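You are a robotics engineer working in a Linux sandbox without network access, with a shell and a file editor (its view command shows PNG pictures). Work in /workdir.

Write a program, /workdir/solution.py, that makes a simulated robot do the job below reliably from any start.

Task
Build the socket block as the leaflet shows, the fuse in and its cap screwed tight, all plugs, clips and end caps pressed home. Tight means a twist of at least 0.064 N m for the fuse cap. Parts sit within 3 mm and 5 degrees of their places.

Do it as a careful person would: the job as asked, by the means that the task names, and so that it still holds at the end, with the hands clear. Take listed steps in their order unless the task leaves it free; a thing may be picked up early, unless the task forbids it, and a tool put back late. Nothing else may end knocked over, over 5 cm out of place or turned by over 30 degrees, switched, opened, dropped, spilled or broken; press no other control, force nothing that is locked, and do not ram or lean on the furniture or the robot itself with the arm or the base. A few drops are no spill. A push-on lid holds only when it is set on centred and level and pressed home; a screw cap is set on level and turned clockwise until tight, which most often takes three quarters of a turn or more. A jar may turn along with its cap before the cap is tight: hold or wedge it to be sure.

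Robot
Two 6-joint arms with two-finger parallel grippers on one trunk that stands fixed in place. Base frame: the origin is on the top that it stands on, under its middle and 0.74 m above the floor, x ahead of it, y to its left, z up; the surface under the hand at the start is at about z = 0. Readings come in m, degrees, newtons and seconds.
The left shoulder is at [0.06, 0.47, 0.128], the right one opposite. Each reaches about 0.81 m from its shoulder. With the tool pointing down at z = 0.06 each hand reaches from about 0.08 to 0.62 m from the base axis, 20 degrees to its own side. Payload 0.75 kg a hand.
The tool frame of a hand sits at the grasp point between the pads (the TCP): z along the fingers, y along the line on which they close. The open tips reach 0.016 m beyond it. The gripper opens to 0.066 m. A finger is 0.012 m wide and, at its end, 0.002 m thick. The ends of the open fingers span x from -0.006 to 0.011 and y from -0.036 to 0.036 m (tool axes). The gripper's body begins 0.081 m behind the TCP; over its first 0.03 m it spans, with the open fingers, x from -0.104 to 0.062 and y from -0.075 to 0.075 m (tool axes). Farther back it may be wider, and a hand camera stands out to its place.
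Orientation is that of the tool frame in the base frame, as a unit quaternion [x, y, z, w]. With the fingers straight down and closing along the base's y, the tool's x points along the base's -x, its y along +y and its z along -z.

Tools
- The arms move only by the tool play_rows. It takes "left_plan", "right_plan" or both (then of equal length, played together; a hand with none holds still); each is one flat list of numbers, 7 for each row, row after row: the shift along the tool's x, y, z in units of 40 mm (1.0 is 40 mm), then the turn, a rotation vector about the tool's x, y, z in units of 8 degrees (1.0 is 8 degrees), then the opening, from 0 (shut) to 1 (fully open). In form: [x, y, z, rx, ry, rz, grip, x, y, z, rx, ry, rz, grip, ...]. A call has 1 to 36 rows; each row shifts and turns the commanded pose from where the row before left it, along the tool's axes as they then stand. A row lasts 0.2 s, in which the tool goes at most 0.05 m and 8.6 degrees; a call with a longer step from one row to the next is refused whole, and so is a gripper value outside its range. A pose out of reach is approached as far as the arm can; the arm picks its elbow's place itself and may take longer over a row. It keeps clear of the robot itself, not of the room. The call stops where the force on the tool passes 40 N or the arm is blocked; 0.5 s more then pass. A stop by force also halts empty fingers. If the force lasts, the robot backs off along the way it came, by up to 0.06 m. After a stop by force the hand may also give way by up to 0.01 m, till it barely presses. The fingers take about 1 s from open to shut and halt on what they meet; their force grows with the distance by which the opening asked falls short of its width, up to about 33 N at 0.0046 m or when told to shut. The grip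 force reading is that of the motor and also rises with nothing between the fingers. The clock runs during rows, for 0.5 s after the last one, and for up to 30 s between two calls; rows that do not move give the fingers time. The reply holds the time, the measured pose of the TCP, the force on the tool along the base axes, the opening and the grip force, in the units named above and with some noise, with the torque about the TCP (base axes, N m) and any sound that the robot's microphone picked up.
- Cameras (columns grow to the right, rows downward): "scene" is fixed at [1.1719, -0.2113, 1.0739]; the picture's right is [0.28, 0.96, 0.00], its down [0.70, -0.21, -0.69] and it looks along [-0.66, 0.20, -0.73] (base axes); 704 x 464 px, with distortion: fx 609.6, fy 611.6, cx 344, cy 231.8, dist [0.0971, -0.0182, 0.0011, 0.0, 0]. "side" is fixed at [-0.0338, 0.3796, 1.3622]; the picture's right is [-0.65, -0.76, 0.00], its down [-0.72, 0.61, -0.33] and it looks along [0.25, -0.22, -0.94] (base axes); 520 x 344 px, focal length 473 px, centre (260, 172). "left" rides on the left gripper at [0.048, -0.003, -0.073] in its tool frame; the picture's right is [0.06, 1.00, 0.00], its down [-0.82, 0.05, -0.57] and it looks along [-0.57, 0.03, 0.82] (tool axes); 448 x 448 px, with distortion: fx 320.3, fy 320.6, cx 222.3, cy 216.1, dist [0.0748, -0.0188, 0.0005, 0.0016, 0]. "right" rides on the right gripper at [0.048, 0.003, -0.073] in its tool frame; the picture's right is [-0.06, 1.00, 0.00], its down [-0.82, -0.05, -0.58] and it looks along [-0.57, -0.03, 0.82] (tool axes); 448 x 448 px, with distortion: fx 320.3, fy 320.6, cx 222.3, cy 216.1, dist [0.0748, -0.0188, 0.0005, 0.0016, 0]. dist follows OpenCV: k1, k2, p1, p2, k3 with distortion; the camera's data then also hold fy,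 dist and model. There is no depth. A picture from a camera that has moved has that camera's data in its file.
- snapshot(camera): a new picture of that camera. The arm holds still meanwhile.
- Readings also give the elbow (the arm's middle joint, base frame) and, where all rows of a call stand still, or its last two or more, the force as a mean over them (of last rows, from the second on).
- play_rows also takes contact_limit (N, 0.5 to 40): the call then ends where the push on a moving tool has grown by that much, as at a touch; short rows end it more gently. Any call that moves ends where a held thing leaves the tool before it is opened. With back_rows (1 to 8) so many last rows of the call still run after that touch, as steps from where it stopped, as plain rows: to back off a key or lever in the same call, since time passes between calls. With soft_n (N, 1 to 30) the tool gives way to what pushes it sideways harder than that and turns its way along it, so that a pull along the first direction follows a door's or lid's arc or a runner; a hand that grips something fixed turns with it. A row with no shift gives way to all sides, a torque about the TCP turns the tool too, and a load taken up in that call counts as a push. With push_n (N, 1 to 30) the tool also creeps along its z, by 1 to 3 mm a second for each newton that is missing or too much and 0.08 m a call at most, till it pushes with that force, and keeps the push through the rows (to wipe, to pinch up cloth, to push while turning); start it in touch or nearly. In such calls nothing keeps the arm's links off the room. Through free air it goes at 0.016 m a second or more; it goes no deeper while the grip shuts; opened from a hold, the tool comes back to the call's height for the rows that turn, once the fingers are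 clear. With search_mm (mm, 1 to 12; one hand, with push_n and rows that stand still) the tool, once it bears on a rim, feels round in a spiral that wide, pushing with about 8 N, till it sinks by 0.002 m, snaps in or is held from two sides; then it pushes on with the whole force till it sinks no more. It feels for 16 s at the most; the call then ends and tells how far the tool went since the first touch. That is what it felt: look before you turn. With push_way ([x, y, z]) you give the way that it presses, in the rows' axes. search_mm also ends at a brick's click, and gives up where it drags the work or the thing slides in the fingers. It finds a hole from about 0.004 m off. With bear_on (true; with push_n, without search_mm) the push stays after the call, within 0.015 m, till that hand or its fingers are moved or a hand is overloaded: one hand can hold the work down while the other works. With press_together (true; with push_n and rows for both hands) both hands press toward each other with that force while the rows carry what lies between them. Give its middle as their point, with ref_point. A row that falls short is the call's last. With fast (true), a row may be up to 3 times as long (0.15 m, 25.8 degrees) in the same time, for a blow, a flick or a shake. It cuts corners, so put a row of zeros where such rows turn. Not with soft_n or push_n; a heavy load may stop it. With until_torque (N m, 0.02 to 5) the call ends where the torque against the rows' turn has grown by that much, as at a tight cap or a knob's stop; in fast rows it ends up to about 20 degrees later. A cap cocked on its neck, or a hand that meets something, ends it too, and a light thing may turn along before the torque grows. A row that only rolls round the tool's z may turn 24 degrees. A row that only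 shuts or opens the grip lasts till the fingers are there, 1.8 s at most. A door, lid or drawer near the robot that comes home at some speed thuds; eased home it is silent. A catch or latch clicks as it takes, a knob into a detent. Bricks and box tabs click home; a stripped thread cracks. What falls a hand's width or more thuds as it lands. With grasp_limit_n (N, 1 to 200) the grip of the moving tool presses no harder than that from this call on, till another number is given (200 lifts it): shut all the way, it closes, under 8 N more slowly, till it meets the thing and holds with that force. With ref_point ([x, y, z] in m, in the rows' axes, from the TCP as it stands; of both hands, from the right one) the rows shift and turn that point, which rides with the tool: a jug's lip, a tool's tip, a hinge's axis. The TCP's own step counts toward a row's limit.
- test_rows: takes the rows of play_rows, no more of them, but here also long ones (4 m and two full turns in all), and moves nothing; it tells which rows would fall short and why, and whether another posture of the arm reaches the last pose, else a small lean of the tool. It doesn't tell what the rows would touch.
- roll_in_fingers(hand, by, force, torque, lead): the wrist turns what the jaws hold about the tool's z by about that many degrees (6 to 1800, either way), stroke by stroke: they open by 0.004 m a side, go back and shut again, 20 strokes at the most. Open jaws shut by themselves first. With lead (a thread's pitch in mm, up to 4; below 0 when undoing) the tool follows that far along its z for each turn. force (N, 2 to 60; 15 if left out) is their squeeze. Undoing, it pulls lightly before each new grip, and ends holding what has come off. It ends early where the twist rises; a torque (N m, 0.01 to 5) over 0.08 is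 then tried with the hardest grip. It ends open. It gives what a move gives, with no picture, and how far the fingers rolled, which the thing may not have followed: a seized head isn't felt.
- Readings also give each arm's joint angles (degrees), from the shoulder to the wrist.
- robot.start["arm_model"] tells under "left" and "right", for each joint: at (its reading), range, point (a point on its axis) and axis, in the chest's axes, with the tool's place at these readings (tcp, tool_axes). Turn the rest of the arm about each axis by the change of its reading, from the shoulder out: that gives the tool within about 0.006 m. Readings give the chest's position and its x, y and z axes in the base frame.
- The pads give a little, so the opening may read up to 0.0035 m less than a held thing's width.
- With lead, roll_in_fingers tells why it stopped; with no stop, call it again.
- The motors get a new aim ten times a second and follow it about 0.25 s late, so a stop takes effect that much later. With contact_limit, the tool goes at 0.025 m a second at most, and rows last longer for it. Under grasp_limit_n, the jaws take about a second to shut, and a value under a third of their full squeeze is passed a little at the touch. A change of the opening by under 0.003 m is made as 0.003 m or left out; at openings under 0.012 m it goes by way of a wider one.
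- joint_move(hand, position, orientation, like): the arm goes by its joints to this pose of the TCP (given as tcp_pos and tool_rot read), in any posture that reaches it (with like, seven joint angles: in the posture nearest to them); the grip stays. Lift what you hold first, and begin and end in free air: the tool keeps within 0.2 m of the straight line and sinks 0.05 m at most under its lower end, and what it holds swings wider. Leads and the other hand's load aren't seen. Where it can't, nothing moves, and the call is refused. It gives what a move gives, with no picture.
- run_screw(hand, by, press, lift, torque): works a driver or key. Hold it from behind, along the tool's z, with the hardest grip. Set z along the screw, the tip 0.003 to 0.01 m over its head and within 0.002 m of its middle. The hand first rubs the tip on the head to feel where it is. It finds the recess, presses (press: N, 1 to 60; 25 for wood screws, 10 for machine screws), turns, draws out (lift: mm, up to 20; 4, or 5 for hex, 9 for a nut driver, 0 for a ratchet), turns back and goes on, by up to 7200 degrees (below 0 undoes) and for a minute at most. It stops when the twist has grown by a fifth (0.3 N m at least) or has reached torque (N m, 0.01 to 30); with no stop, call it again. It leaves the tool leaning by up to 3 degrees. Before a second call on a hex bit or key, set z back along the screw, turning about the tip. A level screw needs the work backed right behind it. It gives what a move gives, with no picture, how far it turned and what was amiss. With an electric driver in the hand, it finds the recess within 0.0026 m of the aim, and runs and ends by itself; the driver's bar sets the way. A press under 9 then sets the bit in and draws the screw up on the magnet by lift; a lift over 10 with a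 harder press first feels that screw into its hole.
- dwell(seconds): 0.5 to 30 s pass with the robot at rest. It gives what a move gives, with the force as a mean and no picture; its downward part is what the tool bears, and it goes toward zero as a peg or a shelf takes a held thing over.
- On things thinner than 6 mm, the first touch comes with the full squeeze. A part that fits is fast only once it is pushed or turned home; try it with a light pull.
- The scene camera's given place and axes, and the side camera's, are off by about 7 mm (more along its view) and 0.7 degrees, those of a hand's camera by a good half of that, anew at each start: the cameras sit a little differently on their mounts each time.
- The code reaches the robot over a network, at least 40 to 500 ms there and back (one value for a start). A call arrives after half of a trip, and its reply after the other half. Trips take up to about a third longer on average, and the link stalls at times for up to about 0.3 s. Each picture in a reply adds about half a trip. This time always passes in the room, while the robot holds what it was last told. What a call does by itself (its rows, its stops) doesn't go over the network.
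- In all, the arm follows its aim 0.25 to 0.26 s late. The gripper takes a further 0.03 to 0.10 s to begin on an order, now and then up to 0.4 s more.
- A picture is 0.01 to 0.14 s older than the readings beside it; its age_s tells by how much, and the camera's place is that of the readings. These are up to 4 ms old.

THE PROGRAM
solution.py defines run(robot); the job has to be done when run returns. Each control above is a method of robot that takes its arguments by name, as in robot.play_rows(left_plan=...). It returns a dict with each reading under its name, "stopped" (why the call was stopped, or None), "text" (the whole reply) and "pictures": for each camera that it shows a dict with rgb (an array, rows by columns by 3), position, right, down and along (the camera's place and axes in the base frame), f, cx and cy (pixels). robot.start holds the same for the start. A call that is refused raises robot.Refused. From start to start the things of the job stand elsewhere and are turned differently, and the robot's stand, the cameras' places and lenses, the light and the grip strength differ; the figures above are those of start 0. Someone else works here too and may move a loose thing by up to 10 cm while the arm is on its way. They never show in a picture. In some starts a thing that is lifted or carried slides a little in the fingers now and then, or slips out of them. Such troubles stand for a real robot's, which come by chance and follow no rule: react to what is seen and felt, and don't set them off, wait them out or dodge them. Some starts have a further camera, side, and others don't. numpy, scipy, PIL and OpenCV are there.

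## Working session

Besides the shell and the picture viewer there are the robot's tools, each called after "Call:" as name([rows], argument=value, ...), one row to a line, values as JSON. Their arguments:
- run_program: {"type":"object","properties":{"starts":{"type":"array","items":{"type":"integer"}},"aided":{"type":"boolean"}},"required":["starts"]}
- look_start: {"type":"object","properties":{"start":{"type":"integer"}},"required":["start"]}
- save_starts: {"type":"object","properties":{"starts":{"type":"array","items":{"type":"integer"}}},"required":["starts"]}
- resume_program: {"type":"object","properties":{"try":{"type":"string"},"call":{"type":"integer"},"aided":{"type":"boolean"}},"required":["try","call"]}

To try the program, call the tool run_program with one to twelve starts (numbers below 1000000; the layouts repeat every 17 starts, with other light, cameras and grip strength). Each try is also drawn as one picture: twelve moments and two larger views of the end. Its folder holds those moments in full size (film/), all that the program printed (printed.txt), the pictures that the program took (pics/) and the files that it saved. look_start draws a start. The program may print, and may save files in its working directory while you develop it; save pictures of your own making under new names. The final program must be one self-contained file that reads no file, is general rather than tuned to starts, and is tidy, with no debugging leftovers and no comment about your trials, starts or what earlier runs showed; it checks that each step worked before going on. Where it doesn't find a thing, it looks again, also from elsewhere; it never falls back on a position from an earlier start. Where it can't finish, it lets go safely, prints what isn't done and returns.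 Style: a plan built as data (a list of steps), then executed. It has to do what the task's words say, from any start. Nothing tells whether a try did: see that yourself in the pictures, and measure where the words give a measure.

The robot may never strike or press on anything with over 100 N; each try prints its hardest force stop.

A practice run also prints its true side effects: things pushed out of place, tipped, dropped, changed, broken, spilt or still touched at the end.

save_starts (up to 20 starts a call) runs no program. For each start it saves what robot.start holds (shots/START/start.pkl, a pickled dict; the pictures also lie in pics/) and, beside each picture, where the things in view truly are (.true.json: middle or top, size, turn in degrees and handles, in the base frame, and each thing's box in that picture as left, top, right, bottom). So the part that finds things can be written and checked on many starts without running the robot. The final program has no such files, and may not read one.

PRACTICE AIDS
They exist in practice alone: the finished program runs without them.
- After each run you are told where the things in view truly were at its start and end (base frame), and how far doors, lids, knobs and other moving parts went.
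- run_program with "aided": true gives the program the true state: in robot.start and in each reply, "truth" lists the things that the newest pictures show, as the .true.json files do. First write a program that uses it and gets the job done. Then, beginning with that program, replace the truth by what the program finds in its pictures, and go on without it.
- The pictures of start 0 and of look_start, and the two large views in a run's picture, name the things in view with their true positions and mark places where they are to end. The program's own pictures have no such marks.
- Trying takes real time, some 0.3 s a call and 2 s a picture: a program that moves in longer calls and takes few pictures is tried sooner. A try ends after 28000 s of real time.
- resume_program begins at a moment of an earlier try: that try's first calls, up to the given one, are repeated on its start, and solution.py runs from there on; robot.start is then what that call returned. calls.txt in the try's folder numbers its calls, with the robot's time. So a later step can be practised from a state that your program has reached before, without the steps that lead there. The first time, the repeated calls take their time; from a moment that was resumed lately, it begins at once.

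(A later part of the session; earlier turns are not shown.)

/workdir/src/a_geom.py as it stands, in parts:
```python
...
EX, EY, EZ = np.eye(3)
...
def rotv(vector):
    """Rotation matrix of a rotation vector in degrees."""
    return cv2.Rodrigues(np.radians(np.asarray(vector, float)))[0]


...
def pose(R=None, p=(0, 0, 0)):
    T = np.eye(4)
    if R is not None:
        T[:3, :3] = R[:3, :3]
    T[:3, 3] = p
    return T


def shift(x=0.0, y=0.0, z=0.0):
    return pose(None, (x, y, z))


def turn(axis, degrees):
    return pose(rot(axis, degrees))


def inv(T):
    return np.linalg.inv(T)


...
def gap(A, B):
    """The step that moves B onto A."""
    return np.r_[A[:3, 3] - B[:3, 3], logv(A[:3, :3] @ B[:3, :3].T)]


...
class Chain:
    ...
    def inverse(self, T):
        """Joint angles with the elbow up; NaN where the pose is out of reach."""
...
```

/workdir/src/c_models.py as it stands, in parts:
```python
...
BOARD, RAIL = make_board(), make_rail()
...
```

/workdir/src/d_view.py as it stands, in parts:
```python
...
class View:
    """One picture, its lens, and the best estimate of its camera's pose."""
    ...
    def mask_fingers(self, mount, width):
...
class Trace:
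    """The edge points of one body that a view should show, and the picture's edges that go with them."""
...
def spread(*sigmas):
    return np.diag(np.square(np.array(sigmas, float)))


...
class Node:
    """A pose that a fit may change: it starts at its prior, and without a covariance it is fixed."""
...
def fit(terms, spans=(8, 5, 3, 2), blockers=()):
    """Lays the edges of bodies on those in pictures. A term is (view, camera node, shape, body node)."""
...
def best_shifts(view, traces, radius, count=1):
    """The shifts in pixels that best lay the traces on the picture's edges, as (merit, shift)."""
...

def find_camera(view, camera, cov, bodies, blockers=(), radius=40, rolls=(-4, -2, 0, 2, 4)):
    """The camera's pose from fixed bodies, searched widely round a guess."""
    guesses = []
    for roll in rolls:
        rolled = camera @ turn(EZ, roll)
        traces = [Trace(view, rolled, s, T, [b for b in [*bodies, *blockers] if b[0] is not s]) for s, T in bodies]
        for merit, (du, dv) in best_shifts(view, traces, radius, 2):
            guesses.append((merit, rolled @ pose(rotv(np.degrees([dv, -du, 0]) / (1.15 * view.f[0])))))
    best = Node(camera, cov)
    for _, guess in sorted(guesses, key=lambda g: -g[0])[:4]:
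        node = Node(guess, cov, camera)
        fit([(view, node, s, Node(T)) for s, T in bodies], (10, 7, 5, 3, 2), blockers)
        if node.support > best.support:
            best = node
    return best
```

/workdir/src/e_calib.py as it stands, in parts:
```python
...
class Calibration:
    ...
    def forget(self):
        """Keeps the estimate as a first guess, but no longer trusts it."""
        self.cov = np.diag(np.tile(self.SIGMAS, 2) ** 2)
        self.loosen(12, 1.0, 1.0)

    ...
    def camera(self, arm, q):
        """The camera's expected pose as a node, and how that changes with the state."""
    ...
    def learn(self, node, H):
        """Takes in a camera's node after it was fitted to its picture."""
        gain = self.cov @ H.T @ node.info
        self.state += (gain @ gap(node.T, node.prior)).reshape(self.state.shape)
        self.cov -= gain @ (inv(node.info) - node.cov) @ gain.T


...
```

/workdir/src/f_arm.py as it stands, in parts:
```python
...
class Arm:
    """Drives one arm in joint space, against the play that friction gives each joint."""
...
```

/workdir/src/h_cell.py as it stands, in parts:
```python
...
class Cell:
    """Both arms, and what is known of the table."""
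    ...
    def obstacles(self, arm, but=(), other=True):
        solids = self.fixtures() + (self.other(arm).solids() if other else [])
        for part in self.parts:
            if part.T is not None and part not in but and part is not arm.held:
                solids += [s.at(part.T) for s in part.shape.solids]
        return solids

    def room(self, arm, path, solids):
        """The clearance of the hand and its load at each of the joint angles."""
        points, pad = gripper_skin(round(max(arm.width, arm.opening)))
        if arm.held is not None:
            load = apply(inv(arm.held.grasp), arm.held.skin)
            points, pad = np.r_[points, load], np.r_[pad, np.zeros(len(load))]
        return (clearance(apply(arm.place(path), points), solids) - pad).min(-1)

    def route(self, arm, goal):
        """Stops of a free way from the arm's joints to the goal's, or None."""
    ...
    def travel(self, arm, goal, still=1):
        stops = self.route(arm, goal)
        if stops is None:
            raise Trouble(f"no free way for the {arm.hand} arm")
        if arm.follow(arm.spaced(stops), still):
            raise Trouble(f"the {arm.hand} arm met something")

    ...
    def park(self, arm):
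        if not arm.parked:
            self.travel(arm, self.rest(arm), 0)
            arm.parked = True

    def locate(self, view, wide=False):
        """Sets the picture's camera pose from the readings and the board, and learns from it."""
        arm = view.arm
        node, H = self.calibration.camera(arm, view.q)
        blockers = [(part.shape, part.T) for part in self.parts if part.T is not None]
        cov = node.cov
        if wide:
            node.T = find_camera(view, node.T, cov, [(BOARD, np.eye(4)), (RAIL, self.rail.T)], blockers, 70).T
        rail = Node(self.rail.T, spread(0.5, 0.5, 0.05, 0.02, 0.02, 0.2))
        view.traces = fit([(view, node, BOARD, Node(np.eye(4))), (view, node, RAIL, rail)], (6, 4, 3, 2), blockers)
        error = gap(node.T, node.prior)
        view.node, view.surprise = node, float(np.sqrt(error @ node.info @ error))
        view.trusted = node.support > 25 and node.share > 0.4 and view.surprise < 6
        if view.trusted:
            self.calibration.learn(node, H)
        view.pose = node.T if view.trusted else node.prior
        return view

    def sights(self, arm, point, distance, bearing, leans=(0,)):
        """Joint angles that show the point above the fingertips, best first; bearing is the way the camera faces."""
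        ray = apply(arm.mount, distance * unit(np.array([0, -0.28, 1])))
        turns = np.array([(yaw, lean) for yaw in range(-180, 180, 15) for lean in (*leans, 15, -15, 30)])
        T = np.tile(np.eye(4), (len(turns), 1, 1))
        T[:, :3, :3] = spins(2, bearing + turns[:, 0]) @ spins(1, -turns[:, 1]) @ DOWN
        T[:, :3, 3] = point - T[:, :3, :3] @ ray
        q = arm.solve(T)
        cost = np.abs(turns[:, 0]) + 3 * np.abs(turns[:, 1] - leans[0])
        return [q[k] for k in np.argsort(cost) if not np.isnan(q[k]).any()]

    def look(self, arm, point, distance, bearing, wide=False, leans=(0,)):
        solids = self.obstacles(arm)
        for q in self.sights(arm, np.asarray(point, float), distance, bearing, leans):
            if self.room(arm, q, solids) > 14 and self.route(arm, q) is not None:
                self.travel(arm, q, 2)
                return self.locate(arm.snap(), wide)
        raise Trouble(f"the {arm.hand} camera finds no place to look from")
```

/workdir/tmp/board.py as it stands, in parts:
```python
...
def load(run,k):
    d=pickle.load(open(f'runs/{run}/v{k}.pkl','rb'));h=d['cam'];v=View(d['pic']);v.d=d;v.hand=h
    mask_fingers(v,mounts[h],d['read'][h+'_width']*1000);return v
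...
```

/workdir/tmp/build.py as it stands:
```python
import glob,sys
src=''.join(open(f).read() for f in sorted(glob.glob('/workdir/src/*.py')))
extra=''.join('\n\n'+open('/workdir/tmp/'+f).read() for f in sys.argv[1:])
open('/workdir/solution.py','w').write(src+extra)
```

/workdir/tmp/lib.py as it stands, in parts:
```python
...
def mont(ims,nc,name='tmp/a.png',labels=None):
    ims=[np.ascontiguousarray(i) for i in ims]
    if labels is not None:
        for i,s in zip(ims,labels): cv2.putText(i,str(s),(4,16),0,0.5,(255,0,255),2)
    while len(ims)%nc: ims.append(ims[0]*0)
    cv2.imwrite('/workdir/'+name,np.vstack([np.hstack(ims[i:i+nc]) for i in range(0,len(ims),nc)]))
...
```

```bash
cd /workdir; python3 - <<'E'
s=open('src/h_cell.py').read()
a=s.index('    def locate(self'); b=s.index('    def sights(')
s=s[:a]+'''    def register(self, view, guess=None, wide=False):
        """Fits the picture's camera to the board and the rail, from what the readings lead one to expect."""
        node, H = self.calibration.camera(view.arm, view.q)
        blockers = [(part.shape, part.T) for part in self.parts if part.T is not None]
        if wide:
            guess = find_camera(view, node.T, node.cov, [(BOARD, np.eye(4)), (RAIL, self.rail.T)], blockers).T
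        node.T = node.T if guess is None else guess
        rail = Node(self.rail.T, spread(0.5, 0.5, 0.05, 0.02, 0.02, 0.2))
        fit([(view, node, BOARD, Node(np.eye(4))), (view, node, RAIL, rail)], (6, 4, 3, 2), blockers)
        error = gap(node.T, node.prior)
        node.surprise = float(np.sqrt(error @ node.info @ error))
        node.trusted = node.support > 25 and node.share > 0.45 and node.surprise < 6
        return node, H

    def locate(self, view, guess=None):
        """Sets the picture's camera pose, and learns from it."""
        node, H = self.register(view)
        if guess is not None:
            node = max(node, self.register(view, guess)[0], key=lambda n: n.support * n.trusted)
        if node.trusted:
            self.calibration.learn(node, H)
        view.node, view.pose = node, node.T if node.trusted else node.prior
        return view

    def calibrate(self, views):
        """Finds the arms' errors from pictures of which no camera pose is known yet, the clearest first."""
        found = [(view, self.register(view, wide=True)[0]) for view in views]
        found.sort(key=lambda pair: -pair[1].share * min(pair[1].support, 300))
        for view, node in found:
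            self.locate(view, node.T)
        for _ in range(2):
            self.calibration.forget()
            for view, _ in found:
                self.locate(view, view.pose)

'''+s[b:]
s=s.replace('''    def look(self, arm, point, distance, bearing, wide=False, leans=(0,)):
        solids = self.obstacles(arm)
        for q in self.sights(arm, np.asarray(point, float), distance, bearing, leans):
            if self.room(arm, q, solids) > 14 and self.route(arm, q) is not None:
                self.travel(arm, q, 2)
                return self.locate(arm.snap(), wide)
''','''    def look(self, arm, point, distance, bearing, leans=(0,)):
        solids = self.obstacles(arm)
        for q in self.sights(arm, np.asarray(point, float), distance, bearing, leans):
            if self.room(arm, q, solids) > 14 and self.route(arm, q) is not None:
                self.travel(arm, q, 2)
                return arm.snap()
''')
open('src/h_cell.py','w').write(s)
s=open('src/d_view.py').read()
a=s.index('def find_camera')
s=s[:a]+'''def find_camera(view, camera, cov, bodies, blockers=()):
    """The camera's pose from fixed bodies, searched widely round a guess."""
    guesses = []
    for roll, lift in itertools.product((-5, -2.5, 0, 2.5, 5), (-12, 0, 12)):
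        trial = shift(z=lift) @ camera @ turn(EZ, roll)
        traces = [Trace(view, trial, s, T, [b for b in [*bodies, *blockers] if b[0] is not s]) for s, T in bodies]
        for merit, (du, dv) in best_shifts(view, traces, 60, 2):
            guesses.append((merit, trial @ pose(rotv(np.degrees([dv, -du, 0]) / (1.15 * view.f[0])))))
    best = Node(camera, cov)
    for _, guess in sorted(guesses, key=lambda g: -g[0])[:5]:
        node = Node(guess, cov, camera)
        fit([(view, node, s, Node(T)) for s, T in bodies], (10, 7, 5, 3), blockers)
        if node.support > best.support:
            best = node
    return best
'''
open('src/d_view.py','w').write(s)
E
cat > tmp/x_survey.py <<'E'
import pickle,time
np.set_printoptions(precision=2,suppress=True,linewidth=170)
def snap(self):
    r=self.robot.snapshot(camera=self.hand); pic=r['pictures'][self.hand]
    view=View(pic); view.arm,view.q,view.opening=self,self.chain.inverse(view.read@inv(self.given_mount)),self.width
    view.mask_fingers(self.mount,self.width); view.pic=pic; view.truth=r.get('truth'); return view
Arm.snap=snap
SURVEY = ((180, 420, 150), (120, 180, 120), (-120, 180, 90), (0, 180, 60), (-60, 300, 0), (-120, 90, 0), (0, 420, -60),
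          (180, 420, -90), (-120, 420, -90), (60, 150, -90), (120, 300, -180))
def run(robot):
    t=time.process_time(); cell=Cell(robot); views=[]
    for arm in cell.arms: cell.park(arm)
    for arm in cell.arms:
        for x,y,b in SURVEY: views.append(cell.look(arm,(x,y*arm.side,10),340,b*arm.side,(-15,)))
        if arm.index==1: leaf=cell.look(arm,(220,-40,10),300,10,leans=(0,))
        cell.park(arm)
    cell.calibrate(views); cell.locate(leaf)
    open('log.txt','w').write(''.join(f'{v.arm.hand} {v.node.trusted} sup {v.node.support:.0f} {v.node.share:.2f} sur {v.node.surprise:.1f} {gap(v.node.T,v.node.prior)}\n' for v in views)+f'{time.process_time()-t}\n')
    out=[dict(hand=v.arm.hand,pic=v.pic,q=v.q,width=v.opening,pose=v.pose,trusted=v.node.trusted,truth=v.truth) for v in views+[leaf]]
    pickle.dump(dict(views=out,start={k:v for k,v in robot.start.items()},mounts=[a.mount for a in cell.arms],base=cell.calibration.base,state=cell.calibration.state,scene=robot.snapshot(camera='scene')['pictures']['scene']),open('survey.pkl','wb'))
E
python3 tmp/build.py x_survey.py
```

```text
(no output)
```

Call:
run_program(starts=[0,1,2,3,4,5], aided=true)

```text
start 0: the program ran to its end; ended at 112 s after 51 calls; force stops 0; side effects: none; picture: runs/010_start0/film.png
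truly, at the start (base frame, m): switch module middle [0.494, -0.008, 0.033], turned 65.0 degrees; white outlet module middle [0.466, 0.309, 0.03], turned -180.0 degrees; grey outlet module middle [0.428, -0.096, 0.03], turned 93.0 degrees; red outlet module middle [0.47, 0.075, 0.03], turned -90.0 degrees; charger module middle [0.463, -0.199, 0.03], turned -109.0 degrees; data module middle [0.47, 0.155, 0.03], turned -90.0 degrees; fuse middle [0.375, -0.34, 0.028], turned -90.0 degrees; end cap middle [0.142, 0.332, 0.009], turned 130.0 degrees; end cap middle [0.411, 0.308, 0.019], turned 10.0 degrees; fuse cap middle [0.518, -0.344, 0.02], turned 7.0 degrees; cord clip middle [0.181, -0.336, 0.009], turned 78.0 degrees; cord clip middle [0.371, -0.309, 0.019], turned 72.0 degrees; outlet tester middle [0.297, 0.376, 0.037], turned 179.0 degrees; plug timer middle [0.488, 0.391, 0.03], turned 14.0 degrees; phone charger middle [0.402, 0.43, 0.025], turned -86.0 degrees; memory stick middle [0.24, -0.265, 0.042], turned 0.0 degrees
truly, at the end (base frame, m): switch module middle [0.494, -0.008, 0.033], turned 65.0 degrees; white outlet module middle [0.466, 0.309, 0.03], turned -180.0 degrees; grey outlet module middle [0.428, -0.096, 0.03], turned 93.0 degrees; red outlet module middle [0.47, 0.075, 0.03], turned -90.0 degrees; charger module middle [0.463, -0.199, 0.03], turned -109.0 degrees; data module middle [0.47, 0.155, 0.03], turned -90.0 degrees; fuse middle [0.375, -0.34, 0.028], turned -90.0 degrees; end cap middle [0.142, 0.332, 0.009], turned 130.0 degrees; end cap middle [0.411, 0.308, 0.019], turned 10.0 degrees; fuse cap middle [0.518, -0.344, 0.02], turned 7.0 degrees; cord clip middle [0.181, -0.336, 0.009], turned 78.0 degrees; cord clip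 middle [0.371, -0.309, 0.019], turned 72.0 degrees; outlet tester middle [0.297, 0.376, 0.037], turned 179.0 degrees; plug timer middle [0.488, 0.391, 0.03], turned 14.0 degrees; phone charger middle [0.402, 0.43, 0.025], turned -86.0 degrees; memory stick middle [0.24, -0.265, 0.042], turned 0.0 degrees

start 1: the program ran to its end; ended at 116 s after 51 calls; force stops 0; side effects: none; picture: runs/010_start1/film.png
truly, at the start (base frame, m): switch module middle [0.471, -0.047, 0.033], turned 99.0 degrees; white outlet module middle [0.485, 0.313, 0.03], turned -178.0 degrees; grey outlet module middle [0.484, -0.167, 0.03], turned -25.0 degrees; red outlet module middle [0.47, 0.075, 0.03], turned -90.0 degrees; charger module middle [0.408, -0.218, 0.03], turned 12.0 degrees; data module middle [0.443, 0.157, 0.03], turned -116.0 degrees; fuse middle [0.375, -0.34, 0.028], turned -90.0 degrees; end cap middle [0.174, 0.323, 0.013], turned 154.0 degrees; end cap middle [0.364, 0.248, 0.019], turned -111.0 degrees; fuse cap middle [0.479, -0.327, 0.02], turned -59.0 degrees; cord clip middle [0.177, -0.383, 0.009], turned 128.0 degrees; cord clip middle [0.372, -0.311, 0.019], turned -59.0 degrees; outlet tester middle [0.283, 0.349, 0.026], turned -78.0 degrees; plug timer middle [0.386, 0.36, 0.03], turned -13.0 degrees; phone charger middle [0.479, 0.443, 0.025], turned -69.0 degrees; memory stick middle [0.24, -0.265, 0.042], turned 0.0 degrees
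truly, at the end (base frame, m): switch module middle [0.471, -0.047, 0.033], turned 99.0 degrees; white outlet module middle [0.485, 0.313, 0.03], turned -178.0 degrees; grey outlet module middle [0.484, -0.167, 0.03], turned -25.0 degrees; red outlet module middle [0.47, 0.075, 0.03], turned -90.0 degrees; charger module middle [0.408, -0.218, 0.03], turned 12.0 degrees; data module middle [0.443, 0.157, 0.03], turned -116.0 degrees; fuse middle [0.375, -0.34, 0.028], turned -90.0 degrees; end cap middle [0.174, 0.323, 0.013], turned 154.0 degrees; end cap middle [0.364, 0.248, 0.019], turned -111.0 degrees; fuse cap middle [0.479, -0.327, 0.02], turned -59.0 degrees; cord clip middle [0.177, -0.383, 0.009], turned 128.0 degrees; cord clip middle [0.372, -0.311, 0.019], turned -59.0 degrees; outlet tester middle [0.283, 0.349, 0.026], turned -78.0 degrees; plug timer middle [0.386, 0.36, 0.03], turned -13.0 degrees; phone charger middle [0.479, 0.443, 0.025], turned -69.0 degrees; memory stick middle [0.24, -0.265, 0.042], turned 0.0 degrees

start 2: the program ran to its end; ended at 128 s after 51 calls; force stops 0; side effects: none; picture: runs/010_start2/film.png
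truly, at the start (base frame, m): switch module middle [0.422, 0.114, 0.033], turned 99.0 degrees; white outlet module middle [0.541, 0.372, 0.027], turned 135.0 degrees; grey outlet module middle [0.442, -0.091, 0.03], turned 96.0 degrees; red outlet module middle [0.476, -0.19, 0.03], turned 115.0 degrees; charger module middle [0.392, -0.186, 0.03], turned -176.0 degrees; data module middle [0.489, 0.185, 0.03], turned -179.0 degrees; fuse middle [0.375, -0.34, 0.028], turned -90.0 degrees; end cap middle [0.188, 0.328, 0.012], turned -175.0 degrees; end cap middle [0.508, 0.291, 0.019], turned 19.0 degrees; fuse cap middle [0.495, -0.268, 0.02], turned 96.0 degrees; cord clip middle [0.187, -0.391, 0.009], turned 92.0 degrees; cord clip middle [0.321, -0.376, 0.019], turned -159.0 degrees; outlet tester middle [0.301, 0.328, 0.026], turned 18.0 degrees; plug timer middle [0.418, 0.258, 0.03], turned -106.0 degrees; phone charger middle [0.371, 0.475, 0.02], turned 85.0 degrees; memory stick middle [0.24, -0.265, 0.042], turned 0.0 degrees
truly, at the end (base frame, m): switch module middle [0.422, 0.114, 0.033], turned 99.0 degrees; white outlet module middle [0.541, 0.372, 0.027], turned 135.0 degrees; grey outlet module middle [0.442, -0.091, 0.03], turned 96.0 degrees; red outlet module middle [0.476, -0.19, 0.03], turned 115.0 degrees; charger module middle [0.392, -0.186, 0.03], turned -176.0 degrees; data module middle [0.489, 0.185, 0.03], turned -179.0 degrees; fuse middle [0.375, -0.34, 0.028], turned -90.0 degrees; end cap middle [0.188, 0.328, 0.012], turned -175.0 degrees; end cap middle [0.508, 0.291, 0.019], turned 19.0 degrees; fuse cap middle [0.495, -0.268, 0.02], turned 96.0 degrees; cord clip middle [0.187, -0.391, 0.009], turned 92.0 degrees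; cord clip middle [0.321, -0.376, 0.019], turned -159.0 degrees; outlet tester middle [0.301, 0.328, 0.026], turned 18.0 degrees; plug timer middle [0.418, 0.258, 0.03], turned -106.0 degrees; phone charger middle [0.371, 0.475, 0.02], turned 85.0 degrees; memory stick middle [0.24, -0.265, 0.042], turned 0.0 degrees

start 3: the program ran to its end; ended at 114 s after 51 calls; force stops 0; side effects: none; picture: runs/010_start3/film.png
truly, at the start (base frame, m): switch module middle [0.481, 0.005, 0.033], turned -112.0 degrees; white outlet module middle [0.495, 0.414, 0.03], turned 59.0 degrees; grey outlet module middle [0.482, -0.085, 0.03], turned -118.0 degrees; red outlet module middle [0.47, 0.075, 0.03], turned -90.0 degrees; charger module middle [0.429, -0.178, 0.03], turned 83.0 degrees; data module middle [0.501, 0.161, 0.03], turned -91.0 degrees; end cap middle [0.215, 0.316, 0.021], turned 180.0 degrees; end cap middle [0.348, 0.26, 0.019], turned 62.0 degrees; fuse cap middle [0.481, -0.282, 0.02], turned -4.0 degrees; cord clip middle [0.261, -0.401, 0.011], turned -91.0 degrees; cord clip middle [0.392, -0.297, 0.019], turned 131.0 degrees; outlet tester middle [0.255, 0.39, 0.044], turned 0.0 degrees; plug timer middle [0.335, 0.338, 0.033], turned 87.0 degrees; phone charger middle [0.33, 0.468, 0.019], turned -179.0 degrees; memory stick middle [0.24, -0.265, 0.042], turned 0.0 degrees; card reader middle [0.295, -0.265, 0.039], turned 0.0 degrees
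truly, at the end (base frame, m): switch module middle [0.481, 0.005, 0.033], turned -112.0 degrees; white outlet module middle [0.495, 0.414, 0.03], turned 59.0 degrees; grey outlet module middle [0.482, -0.085, 0.03], turned -118.0 degrees; red outlet module middle [0.47, 0.075, 0.03], turned -90.0 degrees; charger module middle [0.429, -0.178, 0.03], turned 83.0 degrees; data module middle [0.501, 0.161, 0.03], turned -91.0 degrees; fuse middle [0.375, -0.34, 0.028], turned -90.0 degrees; end cap middle [0.215, 0.316, 0.021], turned 180.0 degrees; end cap middle [0.348, 0.26, 0.019], turned 62.0 degrees; fuse cap middle [0.481, -0.282, 0.02], turned -4.0 degrees; cord clip middle [0.261, -0.401, 0.011], turned -91.0 degrees; cord clip middle [0.392, -0.297, 0.019], turned 131.0 degrees; outlet tester middle [0.255, 0.39, 0.044], turned 0.0 degrees; plug timer middle [0.335, 0.338, 0.033], turned 87.0 degrees; phone charger middle [0.33, 0.468, 0.019], turned -179.0 degrees; memory stick middle [0.24, -0.265, 0.042], turned 0.0 degrees

start 4: the program ran to its end; ended at 118 s after 51 calls; force stops 0; side effects: none; picture: runs/010_start4/film.png
truly, at the start (base frame, m): switch module middle [0.433, -0.062, 0.033], turned 71.0 degrees; white outlet module middle [0.486, 0.331, 0.03], turned 99.0 degrees; grey outlet module middle [0.433, -0.15, 0.03], turned -6.0 degrees; red outlet module middle [0.47, 0.025, 0.03], turned -90.0 degrees; charger module middle [0.453, -0.241, 0.03], turned 175.0 degrees; data module middle [0.47, 0.105, 0.03], turned -90.0 degrees; fuse middle [0.375, -0.39, 0.028], turned -90.0 degrees; end cap middle [0.175, 0.35, 0.014], turned 180.0 degrees; end cap middle [0.402, 0.232, 0.019], turned 2.0 degrees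; fuse cap middle [0.546, -0.344, 0.011], turned -89.0 degrees; cord clip middle [0.264, -0.412, 0.022], turned -90.0 degrees; cord clip middle [0.36, -0.46, 0.011], turned -73.0 degrees; outlet tester middle [0.305, 0.269, 0.026], turned 11.0 degrees; plug timer middle [0.476, 0.208, 0.03], turned 58.0 degrees; phone charger middle [0.357, 0.386, 0.025], turned 68.0 degrees; memory stick middle [0.24, -0.315, 0.042], turned 0.0 degrees
truly, at the end (base frame, m): switch module middle [0.433, -0.062, 0.033], turned 71.0 degrees; white outlet module middle [0.486, 0.331, 0.03], turned 99.0 degrees; grey outlet module middle [0.433, -0.15, 0.03], turned -6.0 degrees; red outlet module middle [0.47, 0.025, 0.03], turned -90.0 degrees; charger module middle [0.453, -0.241, 0.03], turned 175.0 degrees; data module middle [0.47, 0.105, 0.03], turned -90.0 degrees; fuse middle [0.375, -0.39, 0.028], turned -90.0 degrees; end cap middle [0.175, 0.35, 0.014], turned 180.0 degrees; end cap middle [0.402, 0.232, 0.019], turned 2.0 degrees; fuse cap middle [0.546, -0.344, 0.011], turned -89.0 degrees; cord clip middle [0.264, -0.412, 0.022], turned -90.0 degrees; cord clip middle [0.36, -0.46, 0.011], turned -73.0 degrees; outlet tester middle [0.305, 0.269, 0.026], turned 11.0 degrees; plug timer middle [0.476, 0.208, 0.03], turned 58.0 degrees; phone charger middle [0.357, 0.386, 0.025], turned 68.0 degrees; memory stick middle [0.24, -0.315, 0.042], turned 0.0 degrees

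start 5: the program ran to its end; ended at 111 s after 51 calls; force stops 0; side effects: none; picture: runs/010_start5/film.png
truly, at the start (base frame, m): switch module middle [0.47, -0.005, 0.033], turned -90.0 degrees; white outlet module middle [0.417, 0.258, 0.03], turned -61.0 degrees; grey outlet module middle [0.47, -0.085, 0.03], turned -90.0 degrees; red outlet module middle [0.488, 0.069, 0.03], turned 6.0 degrees; charger module middle [0.396, -0.183, 0.03], turned -123.0 degrees; data module middle [0.47, 0.155, 0.03], turned -90.0 degrees; fuse middle [0.375, -0.34, 0.028], turned -90.0 degrees; end cap middle [0.179, 0.359, 0.015], turned -180.0 degrees; end cap middle [0.334, 0.255, 0.019], turned 77.0 degrees; fuse cap middle [0.487, -0.293, 0.02], turned 137.0 degrees; cord clip middle [0.152, -0.333, 0.009], turned 123.0 degrees; cord clip middle [0.421, -0.384, 0.019], turned -84.0 degrees; outlet tester middle [0.25, 0.327, 0.029], turned -178.0 degrees; plug timer middle [0.343, 0.344, 0.03], turned -81.0 degrees; phone charger middle [0.489, 0.448, 0.025], turned -8.0 degrees; memory stick middle [0.24, -0.265, 0.042], turned 0.0 degrees
truly, at the end (base frame, m): switch module middle [0.47, -0.005, 0.033], turned -90.0 degrees; white outlet module middle [0.417, 0.258, 0.03], turned -61.0 degrees; grey outlet module middle [0.47, -0.085, 0.03], turned -90.0 degrees; red outlet module middle [0.488, 0.069, 0.03], turned 6.0 degrees; charger module middle [0.396, -0.183, 0.03], turned -123.0 degrees; data module middle [0.47, 0.155, 0.03], turned -90.0 degrees; fuse middle [0.375, -0.34, 0.028], turned -90.0 degrees; end cap middle [0.179, 0.359, 0.015], turned -180.0 degrees; end cap middle [0.334, 0.255, 0.019], turned 77.0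 degrees; fuse cap middle [0.487, -0.293, 0.02], turned 137.0 degrees; cord clip middle [0.152, -0.333, 0.009], turned 123.0 degrees; cord clip middle [0.421, -0.384, 0.019], turned -84.0 degrees; outlet tester middle [0.25, 0.327, 0.029], turned -178.0 degrees; plug timer middle [0.343, 0.344, 0.03], turned -81.0 degrees; phone charger middle [0.489, 0.448, 0.025], turned -8.0 degrees; memory stick middle [0.24, -0.265, 0.042], turned 0.0 degrees
```

```bash
cd /workdir; for s in 0 1 2 3 4 5; do grep -c True runs/010_start$s/log.txt; sort -k5 -n runs/010_start$s/log.txt | sed -n 1,2p; done; python3 - <<'E'
exec(open('tmp/lib.py').read())
ims=[]
for s in range(6):
    d=pickle.load(open(f'runs/010_start{s}/survey.pkl','rb')); ims.append(d['views'][-1]['pic']['rgb'][::-1,::-1,::-1])
mont(ims,3,labels=range(6))
print(sorted({t['name'] for v in d['views'] for t in v['truth']}) if isinstance(d['views'][0]['truth'],list) else d['views'][0]['truth'])
E
```

```text
22
33.57181722
right True sup 439 0.76 sur 0.9 [ 0.1   0.18 -0.02  0.03  0.05 -0.05]
22
35.449386754
right True sup 302 0.74 sur 1.0 [-0.2  -0.01  0.11 -0.04  0.03  0.03]
22
33.531058174
right True sup 380 0.71 sur 0.8 [ 0.01  0.11  0.07 -0.03  0.01 -0.05]
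22
33.891728348
right True sup 420 0.70 sur 0.6 [ 0.01 -0.07  0.14  0.01 -0.01 -0.03]
22
34.015911867999996
right True sup 424 0.73 sur 1.0 [ 0.12  0.1   0.24  0.03  0.02 -0.03]
22
32.579492211
right True sup 416 0.73 sur 1.0 [ 0.16 -0.03  0.17 -0.04 -0.02 -0.04]
['card reader', 'charger module', 'cord clip', 'data module', 'end cap', 'fuse', 'fuse cap', 'grey outlet module', 'memory stick', 'outlet tester', 'phone charger', 'plug timer', 'red outlet module', 'switch module', 'white outlet module']
```

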